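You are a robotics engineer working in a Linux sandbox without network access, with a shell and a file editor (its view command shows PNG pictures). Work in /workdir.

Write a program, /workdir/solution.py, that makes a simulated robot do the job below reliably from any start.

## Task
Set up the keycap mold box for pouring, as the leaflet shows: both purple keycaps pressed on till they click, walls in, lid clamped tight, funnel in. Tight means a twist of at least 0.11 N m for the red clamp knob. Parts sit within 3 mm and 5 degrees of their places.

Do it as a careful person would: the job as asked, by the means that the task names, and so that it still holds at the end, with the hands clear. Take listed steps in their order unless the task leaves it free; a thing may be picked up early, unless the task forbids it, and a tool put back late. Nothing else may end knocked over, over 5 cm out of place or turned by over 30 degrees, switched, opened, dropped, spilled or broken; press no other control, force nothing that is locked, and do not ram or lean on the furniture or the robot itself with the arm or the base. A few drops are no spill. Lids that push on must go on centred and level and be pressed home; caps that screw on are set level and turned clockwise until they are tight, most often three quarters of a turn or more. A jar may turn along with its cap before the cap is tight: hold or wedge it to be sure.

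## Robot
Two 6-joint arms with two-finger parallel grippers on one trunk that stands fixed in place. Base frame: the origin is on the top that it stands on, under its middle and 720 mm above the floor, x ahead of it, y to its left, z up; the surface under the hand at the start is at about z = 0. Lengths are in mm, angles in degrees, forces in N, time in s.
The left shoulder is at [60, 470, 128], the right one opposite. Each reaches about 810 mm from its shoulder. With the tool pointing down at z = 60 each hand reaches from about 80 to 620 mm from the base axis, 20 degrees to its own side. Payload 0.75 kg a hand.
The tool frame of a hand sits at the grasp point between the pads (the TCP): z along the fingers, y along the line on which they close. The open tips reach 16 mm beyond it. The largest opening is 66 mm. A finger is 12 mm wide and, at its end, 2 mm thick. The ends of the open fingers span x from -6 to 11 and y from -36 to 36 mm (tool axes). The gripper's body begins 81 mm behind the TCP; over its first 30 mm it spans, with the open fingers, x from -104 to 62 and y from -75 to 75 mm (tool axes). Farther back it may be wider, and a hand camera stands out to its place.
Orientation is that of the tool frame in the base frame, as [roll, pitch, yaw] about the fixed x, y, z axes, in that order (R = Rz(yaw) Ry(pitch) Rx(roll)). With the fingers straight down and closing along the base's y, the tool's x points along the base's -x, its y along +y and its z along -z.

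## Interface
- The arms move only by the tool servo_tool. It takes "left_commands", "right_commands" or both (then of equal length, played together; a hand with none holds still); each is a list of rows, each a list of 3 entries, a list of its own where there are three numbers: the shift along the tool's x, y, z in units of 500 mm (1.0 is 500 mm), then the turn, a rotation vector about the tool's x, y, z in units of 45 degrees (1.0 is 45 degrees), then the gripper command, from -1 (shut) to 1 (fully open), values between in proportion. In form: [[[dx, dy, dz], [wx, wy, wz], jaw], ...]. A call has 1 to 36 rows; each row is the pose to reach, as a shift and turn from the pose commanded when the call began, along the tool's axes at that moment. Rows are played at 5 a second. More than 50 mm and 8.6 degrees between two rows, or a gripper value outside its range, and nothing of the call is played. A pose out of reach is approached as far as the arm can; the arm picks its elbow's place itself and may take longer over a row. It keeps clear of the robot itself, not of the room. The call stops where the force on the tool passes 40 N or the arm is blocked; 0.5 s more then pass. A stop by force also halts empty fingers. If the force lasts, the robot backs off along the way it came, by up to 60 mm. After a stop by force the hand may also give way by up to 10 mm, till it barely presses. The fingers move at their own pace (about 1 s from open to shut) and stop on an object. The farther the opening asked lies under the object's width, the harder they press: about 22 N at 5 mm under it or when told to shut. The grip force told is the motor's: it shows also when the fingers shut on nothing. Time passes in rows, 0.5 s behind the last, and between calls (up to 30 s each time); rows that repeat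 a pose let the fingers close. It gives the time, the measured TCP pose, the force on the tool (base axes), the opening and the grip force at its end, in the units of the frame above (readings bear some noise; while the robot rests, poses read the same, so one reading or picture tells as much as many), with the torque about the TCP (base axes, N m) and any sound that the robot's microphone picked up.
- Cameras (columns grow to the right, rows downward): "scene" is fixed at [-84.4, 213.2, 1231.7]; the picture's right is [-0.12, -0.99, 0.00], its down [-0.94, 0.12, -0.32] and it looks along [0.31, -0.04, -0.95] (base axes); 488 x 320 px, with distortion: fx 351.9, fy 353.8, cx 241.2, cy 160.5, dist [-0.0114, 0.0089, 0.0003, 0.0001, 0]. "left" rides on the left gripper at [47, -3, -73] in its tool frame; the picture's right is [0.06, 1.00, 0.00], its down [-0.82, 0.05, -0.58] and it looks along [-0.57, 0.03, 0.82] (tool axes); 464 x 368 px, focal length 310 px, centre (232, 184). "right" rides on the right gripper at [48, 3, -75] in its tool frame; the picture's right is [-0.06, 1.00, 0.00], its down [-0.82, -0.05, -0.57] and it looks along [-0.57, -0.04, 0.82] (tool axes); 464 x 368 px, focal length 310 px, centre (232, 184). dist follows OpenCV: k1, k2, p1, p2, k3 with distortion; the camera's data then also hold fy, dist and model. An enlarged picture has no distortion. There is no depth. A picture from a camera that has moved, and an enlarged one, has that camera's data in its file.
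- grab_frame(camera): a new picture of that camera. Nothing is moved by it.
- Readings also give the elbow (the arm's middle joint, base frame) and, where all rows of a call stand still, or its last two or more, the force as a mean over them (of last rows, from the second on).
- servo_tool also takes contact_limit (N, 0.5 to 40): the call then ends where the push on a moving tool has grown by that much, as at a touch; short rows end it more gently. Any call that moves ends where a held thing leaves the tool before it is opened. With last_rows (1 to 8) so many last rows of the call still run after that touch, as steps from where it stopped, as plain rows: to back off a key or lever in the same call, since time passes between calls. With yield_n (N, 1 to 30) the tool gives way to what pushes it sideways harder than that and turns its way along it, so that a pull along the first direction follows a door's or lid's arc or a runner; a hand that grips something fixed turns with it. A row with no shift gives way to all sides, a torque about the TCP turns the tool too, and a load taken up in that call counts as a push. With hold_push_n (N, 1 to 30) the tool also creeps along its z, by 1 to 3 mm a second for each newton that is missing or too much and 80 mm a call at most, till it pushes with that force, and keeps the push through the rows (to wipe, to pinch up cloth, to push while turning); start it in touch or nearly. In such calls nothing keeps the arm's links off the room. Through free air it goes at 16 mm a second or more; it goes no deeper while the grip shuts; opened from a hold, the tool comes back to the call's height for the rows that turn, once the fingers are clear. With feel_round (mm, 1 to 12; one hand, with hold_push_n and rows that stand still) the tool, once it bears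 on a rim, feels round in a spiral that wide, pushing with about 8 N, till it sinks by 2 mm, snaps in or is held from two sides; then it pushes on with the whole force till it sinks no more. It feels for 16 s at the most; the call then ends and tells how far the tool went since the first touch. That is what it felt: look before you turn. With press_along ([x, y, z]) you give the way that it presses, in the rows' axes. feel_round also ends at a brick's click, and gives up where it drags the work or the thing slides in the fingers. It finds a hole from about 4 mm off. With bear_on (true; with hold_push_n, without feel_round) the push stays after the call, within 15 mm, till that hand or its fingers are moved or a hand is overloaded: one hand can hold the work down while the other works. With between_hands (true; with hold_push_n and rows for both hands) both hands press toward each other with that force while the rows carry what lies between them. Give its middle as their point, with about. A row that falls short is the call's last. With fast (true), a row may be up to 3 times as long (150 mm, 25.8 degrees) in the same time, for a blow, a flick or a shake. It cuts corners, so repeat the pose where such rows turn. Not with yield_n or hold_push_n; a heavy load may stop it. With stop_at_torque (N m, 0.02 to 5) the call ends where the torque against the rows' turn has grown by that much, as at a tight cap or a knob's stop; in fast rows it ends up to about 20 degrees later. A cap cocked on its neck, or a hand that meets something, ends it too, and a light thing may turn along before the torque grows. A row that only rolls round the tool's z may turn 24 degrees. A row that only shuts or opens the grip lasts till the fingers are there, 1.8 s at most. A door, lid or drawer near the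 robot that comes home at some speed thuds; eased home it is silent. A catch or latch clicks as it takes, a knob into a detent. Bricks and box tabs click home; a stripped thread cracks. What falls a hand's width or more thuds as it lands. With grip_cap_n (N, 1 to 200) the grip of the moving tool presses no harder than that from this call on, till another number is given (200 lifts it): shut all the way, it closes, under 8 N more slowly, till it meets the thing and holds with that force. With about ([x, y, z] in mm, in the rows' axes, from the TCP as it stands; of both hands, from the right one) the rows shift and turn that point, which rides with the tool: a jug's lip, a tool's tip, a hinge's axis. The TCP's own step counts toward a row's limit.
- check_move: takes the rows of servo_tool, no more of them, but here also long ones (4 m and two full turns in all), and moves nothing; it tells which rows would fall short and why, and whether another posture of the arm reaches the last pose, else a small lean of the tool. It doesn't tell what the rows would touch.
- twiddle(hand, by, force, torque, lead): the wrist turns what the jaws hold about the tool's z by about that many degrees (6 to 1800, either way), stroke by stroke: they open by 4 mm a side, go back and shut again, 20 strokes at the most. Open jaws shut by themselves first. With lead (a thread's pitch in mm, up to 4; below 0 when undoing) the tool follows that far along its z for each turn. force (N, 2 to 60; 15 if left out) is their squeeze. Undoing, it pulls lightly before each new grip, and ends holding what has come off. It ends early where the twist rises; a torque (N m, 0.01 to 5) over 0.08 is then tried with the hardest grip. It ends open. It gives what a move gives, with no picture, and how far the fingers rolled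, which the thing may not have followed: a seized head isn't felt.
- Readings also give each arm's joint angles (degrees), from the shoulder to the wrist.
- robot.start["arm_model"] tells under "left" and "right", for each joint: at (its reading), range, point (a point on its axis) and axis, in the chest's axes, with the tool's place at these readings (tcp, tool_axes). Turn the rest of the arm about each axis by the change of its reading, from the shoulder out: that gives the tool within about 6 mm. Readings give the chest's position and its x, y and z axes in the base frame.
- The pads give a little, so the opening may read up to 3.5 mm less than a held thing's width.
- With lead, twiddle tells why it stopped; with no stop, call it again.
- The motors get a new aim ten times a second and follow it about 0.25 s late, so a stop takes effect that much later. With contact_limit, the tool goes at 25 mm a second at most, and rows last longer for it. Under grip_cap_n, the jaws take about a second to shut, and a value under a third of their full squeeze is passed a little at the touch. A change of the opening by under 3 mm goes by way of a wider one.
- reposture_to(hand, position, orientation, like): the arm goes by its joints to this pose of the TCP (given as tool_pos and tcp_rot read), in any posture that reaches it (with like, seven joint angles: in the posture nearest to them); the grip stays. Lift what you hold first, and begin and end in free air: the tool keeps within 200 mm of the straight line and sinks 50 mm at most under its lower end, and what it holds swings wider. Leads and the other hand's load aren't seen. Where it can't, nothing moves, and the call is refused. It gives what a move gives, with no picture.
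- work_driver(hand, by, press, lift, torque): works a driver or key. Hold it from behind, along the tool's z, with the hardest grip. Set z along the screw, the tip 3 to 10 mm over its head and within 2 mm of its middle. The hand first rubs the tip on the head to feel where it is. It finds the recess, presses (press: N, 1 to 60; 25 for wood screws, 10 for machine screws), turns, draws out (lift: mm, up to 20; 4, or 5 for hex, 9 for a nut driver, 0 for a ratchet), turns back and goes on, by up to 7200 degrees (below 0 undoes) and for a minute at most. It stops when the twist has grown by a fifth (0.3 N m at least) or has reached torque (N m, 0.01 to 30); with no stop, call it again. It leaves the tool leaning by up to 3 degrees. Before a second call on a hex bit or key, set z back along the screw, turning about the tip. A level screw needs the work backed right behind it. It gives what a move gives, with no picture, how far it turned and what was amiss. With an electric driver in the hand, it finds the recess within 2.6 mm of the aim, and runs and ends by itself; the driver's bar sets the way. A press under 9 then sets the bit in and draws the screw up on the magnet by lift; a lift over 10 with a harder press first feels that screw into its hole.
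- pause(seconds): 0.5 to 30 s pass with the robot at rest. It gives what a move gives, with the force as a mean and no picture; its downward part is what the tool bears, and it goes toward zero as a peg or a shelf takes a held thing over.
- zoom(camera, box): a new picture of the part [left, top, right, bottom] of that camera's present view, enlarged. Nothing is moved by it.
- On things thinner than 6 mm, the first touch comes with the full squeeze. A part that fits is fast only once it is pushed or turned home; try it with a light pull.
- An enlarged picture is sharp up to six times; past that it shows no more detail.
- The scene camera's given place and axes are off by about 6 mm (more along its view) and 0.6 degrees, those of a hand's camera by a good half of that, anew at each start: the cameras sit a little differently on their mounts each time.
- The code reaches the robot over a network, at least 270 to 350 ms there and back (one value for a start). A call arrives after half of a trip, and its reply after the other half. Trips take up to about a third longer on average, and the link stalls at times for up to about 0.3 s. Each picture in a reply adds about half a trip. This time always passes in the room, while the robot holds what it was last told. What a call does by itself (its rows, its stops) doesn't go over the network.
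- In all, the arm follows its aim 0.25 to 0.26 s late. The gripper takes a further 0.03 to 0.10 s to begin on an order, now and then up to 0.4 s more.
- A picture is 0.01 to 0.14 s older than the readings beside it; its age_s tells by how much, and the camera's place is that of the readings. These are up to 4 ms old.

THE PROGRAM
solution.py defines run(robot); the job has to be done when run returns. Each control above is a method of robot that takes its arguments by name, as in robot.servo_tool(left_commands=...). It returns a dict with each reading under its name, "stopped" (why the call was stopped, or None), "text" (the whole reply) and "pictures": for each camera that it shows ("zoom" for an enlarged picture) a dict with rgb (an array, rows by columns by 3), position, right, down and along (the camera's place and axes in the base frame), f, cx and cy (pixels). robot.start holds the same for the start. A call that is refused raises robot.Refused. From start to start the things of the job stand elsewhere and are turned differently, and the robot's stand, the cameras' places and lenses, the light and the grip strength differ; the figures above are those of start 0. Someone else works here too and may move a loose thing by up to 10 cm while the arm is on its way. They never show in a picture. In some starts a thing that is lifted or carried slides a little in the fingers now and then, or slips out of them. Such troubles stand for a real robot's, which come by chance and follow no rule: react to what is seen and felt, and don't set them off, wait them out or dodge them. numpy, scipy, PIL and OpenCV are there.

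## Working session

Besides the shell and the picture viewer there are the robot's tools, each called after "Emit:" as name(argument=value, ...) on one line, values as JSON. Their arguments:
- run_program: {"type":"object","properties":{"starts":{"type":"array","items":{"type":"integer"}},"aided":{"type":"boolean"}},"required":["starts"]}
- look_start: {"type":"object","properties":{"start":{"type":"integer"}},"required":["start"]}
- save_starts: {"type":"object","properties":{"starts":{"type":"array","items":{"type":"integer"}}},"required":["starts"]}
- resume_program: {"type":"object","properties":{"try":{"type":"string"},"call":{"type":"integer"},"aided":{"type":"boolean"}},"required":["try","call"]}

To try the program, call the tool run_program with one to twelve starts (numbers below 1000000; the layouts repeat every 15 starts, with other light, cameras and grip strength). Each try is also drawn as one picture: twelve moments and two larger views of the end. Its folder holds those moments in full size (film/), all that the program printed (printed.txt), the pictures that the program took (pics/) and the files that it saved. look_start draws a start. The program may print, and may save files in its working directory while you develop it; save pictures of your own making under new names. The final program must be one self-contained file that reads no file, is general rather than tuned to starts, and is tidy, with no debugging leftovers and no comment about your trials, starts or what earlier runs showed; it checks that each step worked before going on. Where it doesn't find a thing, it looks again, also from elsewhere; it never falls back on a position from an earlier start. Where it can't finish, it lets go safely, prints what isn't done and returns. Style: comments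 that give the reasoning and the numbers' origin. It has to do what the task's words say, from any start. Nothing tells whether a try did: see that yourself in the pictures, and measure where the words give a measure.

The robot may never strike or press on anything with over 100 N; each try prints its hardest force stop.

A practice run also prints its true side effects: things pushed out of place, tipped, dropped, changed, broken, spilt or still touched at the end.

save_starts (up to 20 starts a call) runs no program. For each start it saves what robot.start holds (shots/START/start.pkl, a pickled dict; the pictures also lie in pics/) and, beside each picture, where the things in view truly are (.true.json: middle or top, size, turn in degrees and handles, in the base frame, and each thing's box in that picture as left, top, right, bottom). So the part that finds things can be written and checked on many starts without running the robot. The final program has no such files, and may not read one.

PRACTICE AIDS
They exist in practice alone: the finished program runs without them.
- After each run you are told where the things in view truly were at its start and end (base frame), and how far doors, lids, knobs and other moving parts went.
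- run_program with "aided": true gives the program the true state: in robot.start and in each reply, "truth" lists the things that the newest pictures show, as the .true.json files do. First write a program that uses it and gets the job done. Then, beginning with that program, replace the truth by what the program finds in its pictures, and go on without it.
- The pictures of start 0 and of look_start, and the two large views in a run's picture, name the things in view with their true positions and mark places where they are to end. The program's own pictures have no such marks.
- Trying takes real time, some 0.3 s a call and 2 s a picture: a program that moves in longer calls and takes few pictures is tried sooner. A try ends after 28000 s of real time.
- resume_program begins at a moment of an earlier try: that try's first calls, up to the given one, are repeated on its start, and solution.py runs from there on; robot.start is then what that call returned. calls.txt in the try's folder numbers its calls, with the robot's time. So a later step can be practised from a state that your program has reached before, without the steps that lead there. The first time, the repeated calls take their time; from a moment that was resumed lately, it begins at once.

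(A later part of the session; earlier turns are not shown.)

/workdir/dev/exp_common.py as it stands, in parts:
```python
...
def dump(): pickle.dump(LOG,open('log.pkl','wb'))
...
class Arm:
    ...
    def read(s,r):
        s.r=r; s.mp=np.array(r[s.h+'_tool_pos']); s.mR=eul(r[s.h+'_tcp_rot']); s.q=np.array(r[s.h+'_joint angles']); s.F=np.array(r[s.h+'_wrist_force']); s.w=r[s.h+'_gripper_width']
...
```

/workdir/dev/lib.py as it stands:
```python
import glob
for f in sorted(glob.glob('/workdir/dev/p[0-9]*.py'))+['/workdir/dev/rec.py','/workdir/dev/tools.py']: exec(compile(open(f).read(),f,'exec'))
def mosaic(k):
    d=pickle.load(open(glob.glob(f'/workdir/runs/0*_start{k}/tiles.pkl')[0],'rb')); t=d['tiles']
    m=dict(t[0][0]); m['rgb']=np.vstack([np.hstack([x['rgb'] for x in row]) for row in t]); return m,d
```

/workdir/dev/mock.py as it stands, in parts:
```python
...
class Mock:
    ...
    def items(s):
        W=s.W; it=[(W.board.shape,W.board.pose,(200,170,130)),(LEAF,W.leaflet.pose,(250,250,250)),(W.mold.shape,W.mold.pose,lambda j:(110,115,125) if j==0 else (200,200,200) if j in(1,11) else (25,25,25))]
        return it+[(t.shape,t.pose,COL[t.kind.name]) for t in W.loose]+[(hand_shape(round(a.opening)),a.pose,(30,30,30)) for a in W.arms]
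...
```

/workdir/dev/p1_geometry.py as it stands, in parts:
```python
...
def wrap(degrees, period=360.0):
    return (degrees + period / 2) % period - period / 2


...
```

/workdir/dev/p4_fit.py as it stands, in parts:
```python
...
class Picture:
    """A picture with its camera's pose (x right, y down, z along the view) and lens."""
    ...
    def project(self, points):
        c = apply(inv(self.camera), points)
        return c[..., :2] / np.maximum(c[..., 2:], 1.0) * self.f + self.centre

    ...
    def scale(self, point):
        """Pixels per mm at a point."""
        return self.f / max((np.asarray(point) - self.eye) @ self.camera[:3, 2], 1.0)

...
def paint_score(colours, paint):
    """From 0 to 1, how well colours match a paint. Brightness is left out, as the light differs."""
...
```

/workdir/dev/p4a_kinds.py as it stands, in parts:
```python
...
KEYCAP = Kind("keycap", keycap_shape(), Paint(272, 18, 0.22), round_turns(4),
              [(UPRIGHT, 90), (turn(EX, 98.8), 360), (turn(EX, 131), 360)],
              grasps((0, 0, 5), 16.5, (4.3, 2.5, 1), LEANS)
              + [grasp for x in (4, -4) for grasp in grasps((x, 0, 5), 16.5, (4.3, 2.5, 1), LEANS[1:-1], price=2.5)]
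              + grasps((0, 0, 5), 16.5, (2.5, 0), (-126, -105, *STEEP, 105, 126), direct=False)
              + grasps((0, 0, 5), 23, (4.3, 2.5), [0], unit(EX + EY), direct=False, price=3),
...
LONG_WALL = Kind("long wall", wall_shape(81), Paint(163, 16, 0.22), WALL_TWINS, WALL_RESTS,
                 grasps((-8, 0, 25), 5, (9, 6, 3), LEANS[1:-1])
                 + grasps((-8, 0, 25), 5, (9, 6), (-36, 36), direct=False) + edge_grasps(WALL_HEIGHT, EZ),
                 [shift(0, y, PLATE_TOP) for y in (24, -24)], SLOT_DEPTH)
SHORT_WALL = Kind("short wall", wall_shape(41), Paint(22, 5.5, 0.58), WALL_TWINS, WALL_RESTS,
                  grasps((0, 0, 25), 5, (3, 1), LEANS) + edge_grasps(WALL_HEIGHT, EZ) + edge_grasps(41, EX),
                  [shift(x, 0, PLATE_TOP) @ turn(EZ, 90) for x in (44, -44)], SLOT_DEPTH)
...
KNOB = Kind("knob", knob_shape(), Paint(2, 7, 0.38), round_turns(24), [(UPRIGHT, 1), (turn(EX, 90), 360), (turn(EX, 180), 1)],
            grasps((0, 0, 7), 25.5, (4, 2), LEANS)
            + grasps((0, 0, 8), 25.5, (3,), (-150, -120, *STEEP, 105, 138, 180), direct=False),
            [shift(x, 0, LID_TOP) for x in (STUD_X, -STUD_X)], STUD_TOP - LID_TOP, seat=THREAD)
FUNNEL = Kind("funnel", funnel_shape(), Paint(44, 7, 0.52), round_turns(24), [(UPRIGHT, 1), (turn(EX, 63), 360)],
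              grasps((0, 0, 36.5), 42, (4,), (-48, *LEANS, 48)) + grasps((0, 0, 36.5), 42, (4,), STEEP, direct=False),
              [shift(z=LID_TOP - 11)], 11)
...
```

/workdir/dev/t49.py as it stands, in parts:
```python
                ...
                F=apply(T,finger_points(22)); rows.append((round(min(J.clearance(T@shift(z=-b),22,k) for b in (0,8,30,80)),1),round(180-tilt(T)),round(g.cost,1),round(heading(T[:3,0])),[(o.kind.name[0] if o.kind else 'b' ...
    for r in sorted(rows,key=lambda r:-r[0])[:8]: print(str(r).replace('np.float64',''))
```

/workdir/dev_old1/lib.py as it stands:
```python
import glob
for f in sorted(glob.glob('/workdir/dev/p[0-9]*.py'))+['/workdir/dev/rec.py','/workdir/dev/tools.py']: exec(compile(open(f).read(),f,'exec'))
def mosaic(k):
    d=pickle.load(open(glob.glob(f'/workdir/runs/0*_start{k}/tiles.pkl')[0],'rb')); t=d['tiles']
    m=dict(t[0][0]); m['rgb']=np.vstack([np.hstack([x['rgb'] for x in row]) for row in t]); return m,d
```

View /workdir/pics/sheet.png

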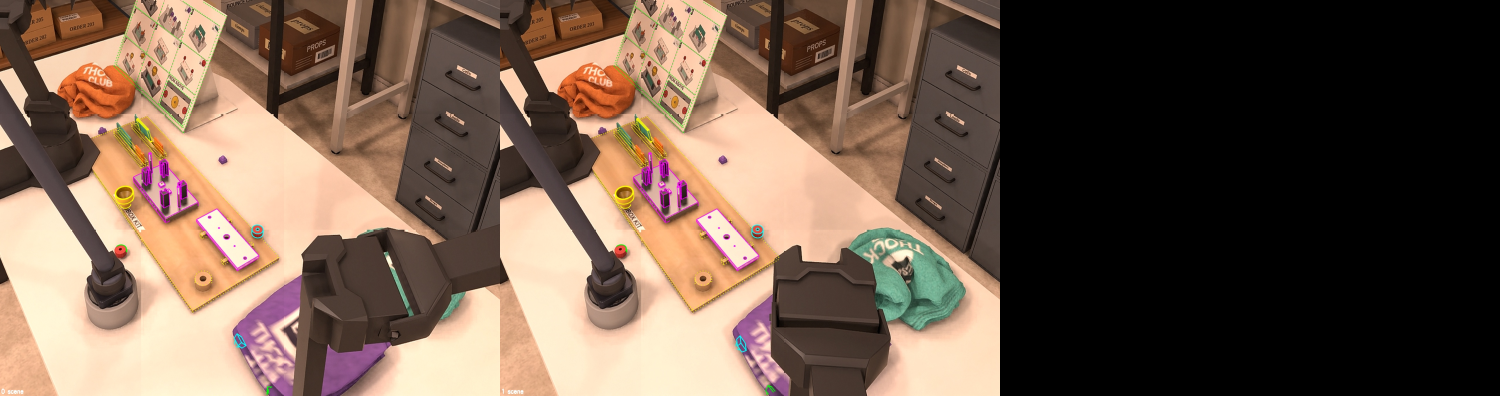

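```bash
cd /workdir/dev; cat p4b_find.py; sed -n 1,75p p4_fit.py
```

```text
# ======================================================================================
# Finding things whose place isn't known
# ======================================================================================


def edge_maps(picture, blur):
    """For eight directions, where the picture has a clear edge across that direction, give or take `blur` px."""
    image = cv2.GaussianBlur(picture.smooth, (0, 0), max(0.25 * blur, 0.3))
    dx, dy = (cv2.Sobel(image, cv2.CV_32F, a, 1 - a, scale=1 / 8) for a in (1, 0))
    xx, xy, yy = (dx * dx).sum(2), (dx * dy).sum(2), (dy * dy).sum(2)
    direction = 0.5 * np.arctan2(2 * xy, xx - yy)
    contrast = np.sqrt(xx + yy) / (25 + image.mean(2)) * np.hypot(1, 0.3 * blur)
    merit = np.clip((contrast - 0.008) / 0.04, 0, 1)
    merit[cv2.dilate(picture.silhouette(picture.blockers).astype(np.uint8), np.ones((9, 9))) > 0] = 0
    size = 2 * int(0.6 * blur) + 1
    maps = []
    for k in range(8):
        near = cv2.dilate(merit * np.cos(direction - np.float32(k * np.pi / 8)) ** 16, np.ones((size, size)))
        near = cv2.GaussianBlur(near, (0, 0), 0.4 * blur)
        # In a cluttered part of the picture there are edges everywhere, so they tell less.
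        maps.append(near - 0.6 * cv2.blur(near, (6 * size + 1,) * 2))
    return np.pad(np.array(maps), ((0, 0), (1, 1), (1, 1)))


def search(shape, picture, around, span, turns, step, others=(), tries=5):
    """Find a shape that stands up to `span` (x, y) from a pose, turned by one of `turns` about the vertical."""
    centre = around[:3, 3]
    grid = np.array([(x, y, 0) for x in np.arange(-span[0], span[0] + 1, step)
                     for y in np.arange(-span[1], span[1] + 1, step)])
    maps = edge_maps(picture, max(step * picture.scale(centre), 2.0))
    moved = (grid @ picture.camera[:3, :3]).astype(np.float32)
    guesses = []
    for degrees in turns:
        T = nudge(around, np.r_[0, 0, 0, 0, 0, np.radians(degrees)])
        eye = apply(inv(T), picture.eye)
        places, tangents, outs, _, rim, _ = shape.outline(eye)
        keep = np.flatnonzero(~shape.hides(places + 0.05 * outs, eye) & (rim | (rim.mean() < 0.2)))
        keep = keep[::1 + len(keep) // 130]
        points = apply(T, places[keep])
        along = picture.project(apply(T, places[keep] + tangents[keep])) - picture.project(points)
        bins = np.round(np.arctan2(along[:, 0], -along[:, 1]) * 8 / np.pi).astype(int) % 8
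        c = apply(inv(picture.camera), points).astype(np.float32)[None] + moved[:, None]
        pixels = c[..., :2] * (picture.f / np.maximum(c[..., 2:], 1)) + (picture.centre + 1.5).astype(np.float32)
        pixels = np.clip(pixels, 0, picture.size + 1).astype(np.int32)
        scores = maps[bins, pixels[..., 1], pixels[..., 0]].mean(1)
        guesses += [(scores[i], shift(*grid[i]) @ T) for i in np.argsort(-scores)[:20]]
    starts = []
    for _, T in sorted(guesses, key=lambda guess: -guess[0]):
        if len(starts) < tries and all(apart(T, other)[0] > 2.5 * step or apart(T, other)[1] > 12 for other in starts):
            starts.append(T)
    return best_of(fit(shape, T, picture, 1.5 * step, spread=(15, 15, 8, 3, 3, 6), others=others) for T in starts)


def track(shape, T, picture, others=()):
    """Find the mold or the lid near a pose, or as far from it as someone may have moved it.

    Slid along its length, either still scores up to 0.7 by its long edges, so only a high score ends the search.
    """
    best = fit(shape, T, picture, 7, (8, 8, 8, 5, 5, 6), others=others)
    for enough, span, turns, step in ((0.9, 30, range(-12, 13, 4), 3), (0.75, 130, range(-90, 90, 5), 5)):
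        if best.score < enough:
            best = best_of([best, search(shape, picture, T, (span, span), turns, step, others)])
    return best


def on_ray(kind, attitude, picture, pixel, level):
    """The pose of a part that rests in this attitude at a level, with its middle seen at a pixel."""
    T = kind.resting(attitude, level * EZ)
    return shift(*picture.on_level(pixel, apply(T, kind.middle)[2])[:2]) @ T


def match_blob(kind, picture, blob, level, others):
    """The fit of a part to a blob of its colour, scored by its edges and by how well it covers the blob."""
    rows, columns = np.nonzero(blob)
    size = int(kind.radius * picture.scale(picture.on_level((columns[0], rows[0]), level)))
    left, top, right, bottom = window = np.clip(
        [columns.min() - size, rows.min() - size, columns.max() + size, rows.max() + size], 0, np.tile(picture.size, 2))
    free = ~picture.silhouette(picture.blockers, window)
    blob = cv2.morphologyEx(blob[top:bottom, left:right].astype(np.uint8), cv2.MORPH_CLOSE, np.ones((1 + size // 2,) * 2)) > 0

    def covered(T):
        return picture.silhouette([(kind.shape, T)], window) & free

    def centre(mask):
        return np.argwhere(mask).sum(0)[::-1] / max(mask.sum(), 1) + (left, top)

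    def overlap(T):
        """Most parts stand upright, so other poses count a little less."""
        mask = covered(T)
        return (mask & blob).sum() / (mask | blob).sum() * np.interp(tilt(T), (8, 50), (1.0, 0.9))

    def centred(attitude):
        first = on_ray(kind, attitude, picture, centre(blob), level)
        return on_ray(kind, attitude, picture, 2 * centre(blob) - centre(covered(first)), level)

    starts = []
    resting = [kind.attitudes(rest, 15) for rest in kind.rests]
    # On the board's edge a small part leans by 20 to 30 degrees.
    leaning = [attitude @ turn(apply(turn(EZ, way), EX), 24) for attitude in resting[0] for way in range(0, 360, 45)]
    for attitudes in resting + [leaning]:
        starts += sorted(((overlap(T), T) for T in map(centred, attitudes)), key=lambda start: -start[0])[:4]
    most = max(share for share, _ in starts)
    fits = [fit(kind.shape, T, picture, 0.15 * kind.radius + 1.5, (10, 10, 4, 8, 8, 15), kind.paint, others)
            for share, T in starts if share >= 0.75 * most]
    return best_of(found._replace(score=found.score * overlap(found.pose)) for found in fits)


def spot(kind, picture, level_at, others=(), ignored=()):
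    """Find the parts of one kind by their colour and shape. Gives a list of fits.

    level_at tells how high a part seen at a pixel lies. What the `ignored` things cover is left out.
    """
    masked = cv2.dilate(picture.silhouette(ignored).astype(np.uint8), np.ones((7, 7))) > 0
    mask = (paint_score(picture.smooth, kind.paint) > 0.5) & ~picture.silhouette(picture.blockers) & ~masked
    mask = cv2.morphologyEx(mask.astype(np.uint8), cv2.MORPH_OPEN, np.ones((2, 2)))
    count, labels, boxes, centres = cv2.connectedComponentsWithStats(mask)
    found = []
    for label in range(1, count):
        _, _, width, height, area = boxes[label]
        size = kind.radius * picture.scale(picture.on_level(centres[label], 15))
        left, top, right, bottom = np.maximum(np.r_[centres[label] - 5 * size, centres[label] + 5 * size], 0).astype(int)
        # A part covers 1 to 3 times its radius squared, and comes twice at the most. Far more of its
        # colour round it is cloth or the like; a blob far too small is a speck or a glint.
        if (size > 4 and area > 0.15 * size ** 2 and mask[top:bottom, left:right].sum() < 7.5 * size ** 2
                and 0.6 * size < max(width, height) < 3.5 * size):
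            found.append(match_blob(kind, picture, labels == label, level_at(centres[label]), others))
    return found
# ======================================================================================
# Pictures, and fitting a shape's edges to them
# ======================================================================================


class Picture:
    """A picture with its camera's pose (x right, y down, z along the view) and lens."""

    def __init__(self, data, camera=None):
        self.rgb = np.ascontiguousarray(data["rgb"][:, :, :3])
        self.f = float(data["f"])
        # The given centre counts from the picture's corner, array indices from a pixel's middle.
        self.centre = np.array([data["cx"], data["cy"]], float) - 0.5
        self.size = np.array(self.rgb.shape[1::-1])
        self.camera = given_camera(data) if camera is None else camera
        self.arm = None                     # the arm whose camera took it
        self.blockers = []                  # (shape, pose) of the robot's parts that may stand in front
        self.smooth = cv2.GaussianBlur(self.rgb.astype(np.float32), (0, 0), 0.8)

    @property
    def eye(self):
        return self.camera[:3, 3]

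    def seen_from(self, frame):
        """The same picture, with its camera and blockers given in another frame."""
        other = copy.copy(self)
        other.camera = inv(frame) @ self.camera
        other.blockers = [(shape, inv(frame) @ T) for shape, T in self.blockers]
        return other

    def project(self, points):
        c = apply(inv(self.camera), points)
        return c[..., :2] / np.maximum(c[..., 2:], 1.0) * self.f + self.centre

    def ray(self, pixel):
        pixel = np.asarray(pixel, float)
        flat = (pixel - self.centre) / self.f
        return unit(np.concatenate([flat, np.ones_like(flat[..., :1])], -1)) @ self.camera[:3, :3].T

    def on_level(self, pixel, z):
        """Where the ray through a pixel meets the height z."""
        ray = self.ray(pixel)
        return self.eye + ray * (z - self.eye[2]) / np.minimum(ray[..., 2:], -1e-3)

    def slide(self, T, z):
        """A pose shifted along the line of sight, which the picture hardly tells, to the height z."""
        return pose(T[:3, :3], self.on_level(self.project(T[:3, 3]), z))

    def scale(self, point):
        """Pixels per mm at a point."""
        return self.f / max((np.asarray(point) - self.eye) @ self.camera[:3, 2], 1.0)

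    def shows(self, points, border=2, others=()):
        """Which points are inside the frame and not behind the fingers or the other things."""
        points = np.atleast_2d(points)
        pixels = self.project(points)
        seen = np.all((pixels > border) & (pixels < self.size - 1 - border), axis=1)
        for shape, T, margin in [(s, T, 0.7) for s, T in self.blockers] + [(s, T, 0.3) for s, T in others]:
            back = inv(T)
            seen[seen] = ~shape.hides(apply(back, points[seen]), apply(back, self.eye), margin)
        return seen

    def silhouette(self, things, window=None):
        """Which pixels the solids of these (shape, pose) cover, in a window (left, top, right, bottom)."""
        left, top, right, bottom = (0, 0, *self.size) if window is None else window
        mask = np.zeros((bottom - top, right - left), np.uint8)
        for shape, T in things:
            for hull in shape.hulls:
                pixels = np.clip(self.project(apply(T, hull)) - (left, top), -3e4, 3e4)
                cv2.fillConvexPoly(mask, cv2.convexHull(np.round(8 * pixels).astype(np.int32)), 1, shift=3)
        return mask > 0

    def colours(self, pixels):
        xy = np.asarray(pixels, np.float32)
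        flat = xy.reshape(len(xy), -1, 2)
```

```bash
cd /workdir/dev; sed -n 76,194p p4_fit.py; cat > t51.py <<'E'
exec(open('/workdir/dev/lib.py').read())
d=pickle.load(open('/workdir/runs/034_start3059/v000.pkl','rb')); P=Picture(d['pic'])
print(P.size, np.percentile(P.rgb.reshape(-1,3),[50,80,90,97],axis=0))
for name,pt in (('k1',(417,223,8)),('k2',(201,504,12)),('lw',(289,429,24)),('lw',(234,429,24)),('sw',(290,337,24)),('sw',(235,337,24)),('table',(450,100,0))):
    px=P.project(pt).round().astype(int); patch=P.smooth[px[1]-14:px[1]+15,px[0]-14:px[0]+15]
    kind={'k':KEYCAP,'l':LONG_WALL,'s':SHORT_WALL,'t':KEYCAP}[name[0]]
    hsv=cv2.cvtColor(patch/255,cv2.COLOR_RGB2HSV)
    print(name,px,round(P.scale(pt),2),(paint_score(patch,kind.paint)>.5).sum(),hsv[14,14], (kind.radius*P.scale(pt))**2*.15)
x,y=P.project((300,380,10)).astype(int)
cv2.imwrite('/workdir/pics/z.png',cv2.resize(P.rgb[y-70:y+90,x-130:x+200,::-1],None,fx=3,fy=3,interpolation=cv2.INTER_CUBIC))
E
python3 t51.py
```

```text
        found = cv2.remap(self.smooth, flat, None, cv2.INTER_LINEAR, borderMode=cv2.BORDER_REPLICATE)
        return found.reshape(xy.shape[:-1] + (3,))


def given_camera(data):
    axes = np.c_[data["right"], data["down"], data["along"]]
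    return pose(Rotation.from_matrix(axes).as_matrix(), data["position"])


Paint = collections.namedtuple("Paint", "hue span saturation")


def paint_score(colours, paint):
    """From 0 to 1, how well colours match a paint. Brightness is left out, as the light differs."""
    red, green, blue = np.moveaxis(np.asarray(colours, np.float32), -1, 0)
    high, low = np.maximum(np.maximum(red, green), blue), np.minimum(np.minimum(red, green), blue)
    hue = np.degrees(np.arctan2(3 ** 0.5 * (green - blue), 2 * red - green - blue))
    return (np.clip(2 - np.abs(wrap(hue - paint.hue)) / paint.span, 0, 1)
            * np.clip(((high - low) / (high + 10) - paint.saturation) / 0.15 + 0.5, 0, 1))


Edges = collections.namedtuple("Edges", "places pixels across tones rim grazed")


def visible_edges(shape, T, picture, others=(), plain=False):
    """The shape's edge points that the picture shows, with their pixels and the outward way across them.

    On a thing of one plain colour, an edge with more of the thing behind it counts as an inner one.
    """
    eye = apply(inv(T), picture.eye)
    places, tangents, outs, tones, rim, grazed = shape.outline(eye)
    keep = picture.shows(apply(T, places), others=others)
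    keep[keep] = ~shape.hides(places[keep] + 0.05 * outs[keep], eye)
    places, tangents, outs, tones, rim, grazed = (column[keep] for column in (places, tangents, outs, tones, rim, grazed))
    if plain:
        rim = rim & ~shape.hides(2 * (places + 0.6 * outs) - eye, eye)
    pixels = picture.project(apply(T, places))
    along = unit(picture.project(apply(T, places + 0.1 * tangents)) - pixels)
    across = np.c_[-along[:, 1], along[:, 0]]
    outward = picture.project(apply(T, places + 0.1 * outs)) - pixels
    across *= np.where(np.sum(across * outward, 1) < 0, -1, 1)[:, None]
    return Edges(places, pixels, across, tones, rim, grazed)


def edge_candidates(picture, edges, reach, paint, count=4):
    """The clearest steps of colour on a line across each edge point: offsets (px) and merits."""
    _, pixels, across, tones, rim, grazed = edges
    reach = int(np.ceil(reach)) + 1
    offsets = np.arange(-reach - 1, reach + 2)
    along = np.c_[-across[:, 1], across[:, 0]]
    line = pixels[:, None] + offsets[None, :, None] * across[:, None]
    colours = sum(picture.colours(line + k * along[:, None]) for k in (-1.2, 0, 1.2)) / 3
    change = (colours[:, 2:] - colours[:, :-2]) / 2
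    strength = np.linalg.norm(change, axis=2)
    # Steps are judged against the local brightness, so that black on dark grey counts too.
    contrast = strength / (25 + colours[:, 1:-1].mean(2))
    merit = np.clip((contrast - 0.012) / 0.08, 0, 1) ** 0.7
    merit *= np.where(change.sum(2) * tones[:, None] > 0, 0.15, 1.0)
    if paint is not None:
        # On the outline of a coloured part its colour has to end; a shadow's edge is no good. But
        # the parts are glossy: at a grazing angle a face mirrors the bench and loses its colour.
        own = np.pad(paint_score(colours, paint), ((0, 0), (2, 2)), "edge")
        inside, outside = own[:, :-6], own[:, 6:]
        ends = np.maximum(2 * (inside - outside), 0.5 * grazed[:, None] * (1 - outside))
        merit *= np.clip(np.where(rim[:, None], ends, 0.6 * np.maximum(inside, outside)), 0.05, 1)
    left, middle, right = strength[:, :-2], strength[:, 1:-1], strength[:, 2:]
    merit = np.where((middle > left) & (middle >= right), merit[:, 1:-1], 0)
    exact = offsets[2:-2] + 0.5 * (left - right) / np.minimum(left - 2 * middle + right, -1e-6)
    best = np.argsort(-merit, axis=1)[:, :count]
    merit = np.take_along_axis(merit, best, 1)
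    return np.where(merit > 0, np.take_along_axis(exact, best, 1), 1e3), merit


Fit = collections.namedtuple("Fit", "pose score count weight")


def best_of(fits):
    """The best fit. Of two that score alike, the one that explains more edges is the likelier."""
    return max(fits, key=lambda found: found.score * found.count ** 0.25)


def fit(shape, start, picture, reach, spread=(30, 30, 30, 20, 20, 20), paint=None, others=()):
    """Move a shape from `start` till its edges lie on those of the picture.

    reach is how far off (mm) the edges may be at first. `spread` (mm and degrees, outer axes)
    tells how far the pose may be from `start`. The score is the share of edge points that found
    their edge, and `weight` is the inverse covariance of the pose.
    """
    T = start.copy()
    stiffness = np.diag(1 / np.r_[spread[:3], np.radians(spread[3:])] ** 2)
    scale = picture.scale(T[:3, 3])
    # An edge is found to about a pixel, but in an enlarged picture the shape's own errors show.
    tolerance = np.clip(shape.rough * scale, 1.3, 12 * shape.rough)
    last = max(2.5, tolerance)
    stages = [reach * scale * 0.55 ** k for k in range(12) if reach * scale * 0.55 ** k > last]
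    for pixel_reach in np.minimum(stages + [last, last], 80):
        edges = visible_edges(shape, T, picture, others, paint is not None)
        places, pixels, across = edges[:3]
        if len(places) < 12:
            return Fit(T, 0.0, len(places), stiffness)
        offsets, merit = edge_candidates(picture, edges, pixel_reach, paint)
        # Neighbouring points err alike, so eight count as one. Inner edges are rounded and
        # shaded, so they count less than the outline.
        trust = np.where(edges.rim, 1.0, 0.4) / 8
        for sigma in np.array([0.6, 0.5, 0.4, 0.3]) * pixel_reach:
            points = apply(T, places)
            now = picture.project(points)
            miss = offsets - np.sum((now - pixels) * across, 1)[:, None]
            belief = merit * np.exp(-0.5 * (miss / sigma) ** 2)
            belief /= belief.sum(1, keepdims=True) + 0.15
            depth = (points - picture.eye) @ picture.camera[:3, 2]
            flat = np.sum((now - picture.centre) * across, 1)
            slope = np.c_[picture.f * across, -flat] / depth[:, None] @ picture.camera[:3, :3].T
            J = np.c_[slope, np.cross(points - T[:3, 3], slope)]
            weight = stiffness + J.T @ (J * (trust * belief.sum(1))[:, None]) / sigma ** 2
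            pull = stiffness @ difference(start, T) + J.T @ (trust * np.sum(belief * miss, 1)) / sigma ** 2
            T = nudge(T, np.linalg.solve(weight, pull))
    hits = np.any((np.abs(miss) < tolerance) & (merit > 0.15), axis=1)
    return Fit(T, float(trust @ hits / trust.sum()), len(places), weight)
[1137  774] [[177. 128. 107.]
 [255. 223. 191.]
 [255. 237. 205.]
 [255. 243. 211.]]
k1 [512 315] 0.87 0 [302.86   0.43   0.43] 24.32513850126391
k2 [236 259] 0.82 0 [340.94   0.41   0.42] 21.514142874634327
lw [328 256] 0.83 220 [143.01   0.4    0.48] 193.6000908948148
lw [287 271] 0.84 46 [125.45   0.28   0.47] 200.45738355463195
sw [366 292] 0.86 432 [19.74  0.88  0.86] 74.56244496693517
sw [323 307] 0.88 432 [19.42  0.9   0.77] 77.32273451595005
table [600 365] 0.91 0 [29.9   0.25  1.  ] 26.696462231080485
```

View /workdir/pics/z.png

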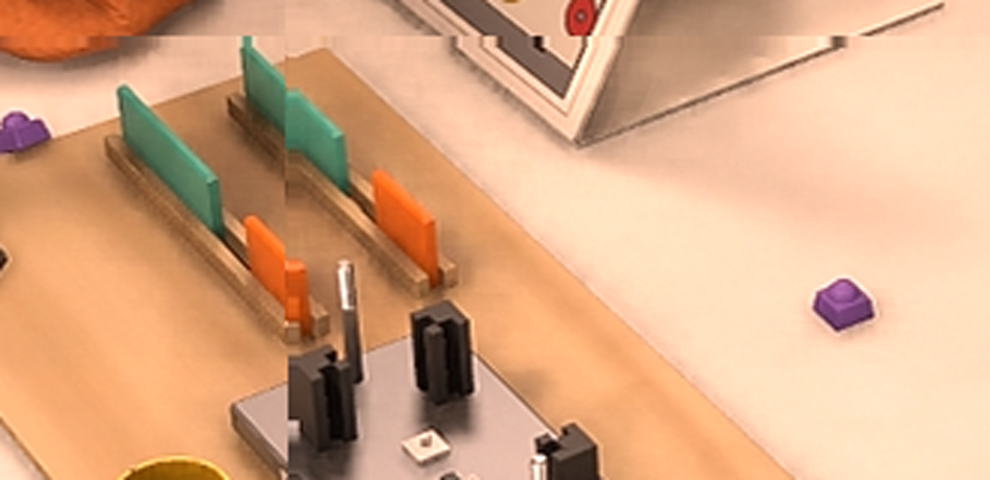

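```bash
cd /workdir/dev; cat > t52.py <<'E'
exec(open('/workdir/dev/lib.py').read())
rows={}
for f in glob.glob('/workdir/shots/*/start.pkl'):
    k=int(f.split('/')[-2]); S=pickle.load(open(f,'rb'))
    for cam in ('scene','left','right'):
        rgb=S['pictures'][cam]['rgb'][:,:,:3].reshape(-1,3).astype(float)
        b=rgb.min(1); sel=rgb[(b>=np.percentile(b,85))&(b<=np.percentile(b,95))]
        m=np.median(sel,0); rows[k,cam]=m
pickle.dump(rows,open('casts.pkl','wb'))
for cam in ('scene','left','right'):
    ks=[k for k,c in rows if c==cam]; M=np.array([rows[k,cam] for k in ks]); r=M[:,0]/M[:,2]; g=M[:,1]/np.sqrt(M[:,0]*M[:,2])
    print(cam,len(ks),'R/B',np.percentile(r,[0,2,10,50,90,98,100]),'G',np.percentile(g,[0,10,50,90,100]),'clipped',(M.max(1)>=254).mean())
    o=np.argsort(r)
    print('   ',[(ks[i],M[i].astype(int).tolist()) for i in list(o[:3])+list(o[-6:])])
print([rows[3059,c] for c in ('scene','left','right')])
E
python3 t52.py
```

```text
scene 115 R/B [0.92 0.96 1.01 1.09 1.15 1.24 1.27] G [0.97 0.98 1.   1.02 1.04] clipped 0.017391304347826087
    [(3067, [225, 241, 244]), (3058, [199, 210, 209]), (3056, [203, 210, 212]), (3003, [236, 212, 197]), (3, [221, 203, 183]), (1, [207, 188, 169]), (3096, [223, 195, 179]), (3059, [255, 232, 202]), (3047, [217, 196, 171])]
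left 115 R/B [0.95 0.96 1.02 1.08 1.17 1.22 1.28] G [0.97 0.99 1.   1.02 1.04] clipped 0.09565217391304348
    [(3061, [206, 212, 216]), (3053, [226, 230, 235]), (3048, [204, 211, 212]), (3, [186, 170, 153]), (3084, [241, 222, 198]), (3031, [227, 205, 186]), (3029, [254, 230, 208]), (3089, [255, 232, 206]), (3092, [214, 191, 167])]
right 115 R/B [0.91 0.94 0.99 1.06 1.13 1.23 1.31] G [0.96 0.98 1.   1.02 1.03] clipped 0.10434782608695652
    [(3061, [205, 218, 226]), (11, [185, 196, 198]), (3077, [231, 239, 245]), (3012, [210, 192, 177]), (9, [214, 193, 179]), (3015, [226, 207, 188]), (3072, [255, 229, 205]), (3025, [243, 208, 192]), (5, [236, 199, 180])]
[array([255., 232., 202.]), array([255., 255., 255.]), array([218., 211., 205.])]
```

```bash
cd /workdir/dev; cat > t53.py <<'E'
exec(open('/workdir/dev/lib.py').read())
import json
def balance(rgb):
    c=rgb[:,:,:3].reshape(-1,3).astype(float)
    c=c[(c.max(1)<250)&(c.min(1)>0.68*c.max(1))]
    w=np.median(c[c.min(1)>=np.percentile(c.min(1),70)],axis=0)
    return w, np.array([1.04,1,0.96])*w[1]/w
def hue(c):
    r,g,b=c.T; return np.degrees(np.arctan2(3**.5*(g-b),2*r-g-b))%360
out=collections.defaultdict(list); W=collections.defaultdict(list)
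for f in glob.glob('/workdir/shots/*/start.pkl'):
    k=int(f.split('/')[-2]); S=pickle.load(open(f,'rb'))
    for cam in ('scene','left','right'):
        rgb=S['pictures'][cam]['rgb'][:,:,:3]; w,g=balance(rgb); W[cam].append((w[0]/w[2],k,w[1]))
        tr=json.load(open(glob.glob(f'/workdir/shots/{k}/pics/*{cam}.true.json')[0]))
        tr=tr if isinstance(tr,list) else tr['things']
        for a in tr:
            for nm,kind in (('long mold',LONG_WALL),('keycap',KEYCAP),('short mold',SHORT_WALL),('knob',KNOB),('funnel',FUNNEL),('purple t-shirt',KEYCAP)):
                if nm in a['name']:
                    l,t,r,b=np.clip(np.round(a['box']).astype(int),0,None); c=rgb[t:b+1,l:r+1].reshape(-1,3).astype(float)
                    c2=c*g; sat=(c2.max(1)-c2.min(1))/(c2.max(1)+10); m=(abs(wrap(hue(c2)-kind.paint.hue))<2.2*kind.paint.span)&(sat>kind.paint.saturation+.05)
                    if m.sum()>(12 if cam=='scene' else 100): out[nm,cam!='scene'].append((np.median(wrap(hue(c[m])-kind.paint.hue)),np.median(wrap(hue(c2[m])-kind.paint.hue))))
for k,v in sorted(out.items()):
    v=np.array(v); print(k,len(v),'before',np.percentile(v[:,0],[0,5,50,95,100]).round(0),'after',np.percentile(v[:,1],[0,5,50,95,100]).round(0))
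for cam,v in W.items(): v=sorted(v); print(cam,[(round(a,2),b,c) for a,b,c in v[:2]+v[-5:]],np.median([a[0] for a in v]))
E
python3 t53.py 2>&1 | sed 's/np.float64//g'
```

```text
Traceback (most recent call last):
  File "/workdir/dev/t53.py", line 20, in <module>
    l,t,r,b=np.clip(np.round(a['box']).astype(int),0,None); c=rgb[t:b+1,l:r+1].reshape(-1,3).astype(float)
                             ~^^^^^^^
KeyError: 'box'
```

```bash
cd /workdir/dev; head -c 600 /workdir/shots/3059/pics/*left.true.json; echo; sed -i "s/a\['box'\]/[v for kk,v in a.items() if 'box' in kk][0]/" t53.py; python3 t53.py 2>&1 | sed 's/np.float64//g'
```

```text
{"time_s": 0.0, "things": [{"name": "mold box base", "centre": [230.0, 199.0, 40.0], "size": [164.0, 90.0, 66.0], "yaw": -90.0, "tilt": 0, "foot_top_z": [7.0, 73.0]}, {"name": "long mold wall", "centre": [289.0, 429.0, 24.0], "size": [81.0, 5.0, 34.0], "yaw": -90.0, "tilt": 0, "foot_top_z": [7.0, 41.0]}, {"name": "short mold wall", "centre": [290.0, 337.0, 24.0], "size": [41.0, 5.0, 34.0], "yaw": -90.0, "tilt": 0, "foot_top_z": [7.0, 41.0]}, {"name": "long mold wall", "centre": [234.0, 429.0, 24.0], "size": [81.0, 5.0, 34.0], "yaw": -90.0, "tilt": 0, "foot_top_z": [7.0, 41.0]}, {"name": "short
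Traceback (most recent call last):
  File "/workdir/dev/t53.py", line 20, in <module>
    l,t,r,b=np.clip(np.round([v for kk,v in a.items() if 'box' in kk][0]).astype(int),0,None); c=rgb[t:b+1,l:r+1].reshape(-1,3).astype(float)
                             ~~~~~~~~~~~~~~~~~~~~~~~~~~~~~~~~~~~~~~~~^^^
IndexError: list index out of range
```

```bash
cd /workdir/dev; python3 - <<'E'
s=open('t53.py').read()
s=s.replace("l,t,r,b=np.clip(np.round([v for kk,v in a.items() if 'box' in kk][0]).astype(int),0,None)","P=Picture(S['pictures'][cam]); px=P.project(a['centre']); h=P.scale(a['centre'])*(max(a['size'])/2+18); l,t,r,b=np.clip(np.round(np.r_[px-h,px+h]).astype(int),0,None)")
s=s.replace("2.2*kind.paint.span)&(sat>kind.paint.saturation+.05)","(2.2 if kind.paint.span>10 else 1.5)*kind.paint.span)&(sat>kind.paint.saturation+.08)")
open('t53.py','w').write(s)
E
python3 t53.py 2>&1 | sed 's/np.float64//g'
```

```text
('funnel', False) 115 before [-9. -4. -1.  2.  6.] after [-3. -2. -1.  0.  2.]
('funnel', True) 16 before [-3. -2. -1.  2.  3.] after [-3. -2. -1.  0.  0.]
('keycap', False) 172 before [-20. -12.   0.  15.  28.] after [-11.  -6.  -1.   7.  18.]
('keycap', True) 110 before [-16.  -9.  -2.   9.  17.] after [-8. -7. -3. -0.  2.]
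('knob', False) 228 before [-4. -2.  1.  4.  5.] after [-2. -1.  1.  4.  5.]
('knob', True) 78 before [-2. -2. -0.  2.  3.] after [-1. -1. -0.  2.  3.]
('long mold', False) 227 before [-38. -14.  -0.   8.  10.] after [-12.  -6.  -1.   3.   8.]
('long mold', True) 166 before [-14.  -5.   5.  12.  15.] after [-6.  0.  6.  8.  9.]
('purple t-shirt', False) 220 before [-19. -13.  -4.   6.  35.] after [-10.  -6.  -5.  -3.   8.]
('purple t-shirt', True) 210 before [-18. -15.  -5.   5.  20.] after [-13.  -8.  -4.  -3.   0.]
('short mold', False) 227 before [-2. -1.  0.  2.  4.] after [-1. -0.  0.  1.  2.]
('short mold', True) 122 before [-2. -1.  1.  2.  3.] after [-1. -0.  1.  2.  5.]
scene [((0.92), 3067, (236.0)), ((0.95), 3058, (207.0)), ((1.22), 3062, (207.0)), ((1.22), 1, (186.0)), ((1.24), 3096, (192.0)), ((1.28), 3047, (195.0)), ((1.35), 3059, (156.0))] 1.0909090909090908
left [((0.95), 3061, (209.0)), ((0.96), 3053, (226.0)), ((1.22), 3084, (220.0)), ((1.23), 3073, (209.0)), ((1.28), 3029, (204.0)), ((1.28), 3092, (190.0)), ((1.32), 3089, (198.0))] 1.091324200913242
right [((0.91), 3061, (216.0)), ((0.93), 11, (195.0)), ((1.23), 3065, (165.0)), ((1.24), 3029, (207.0)), ((1.27), 3025, (205.0)), ((1.27), 3072, (211.0)), ((1.31), 5, (199.0))] 1.072072072072072
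```

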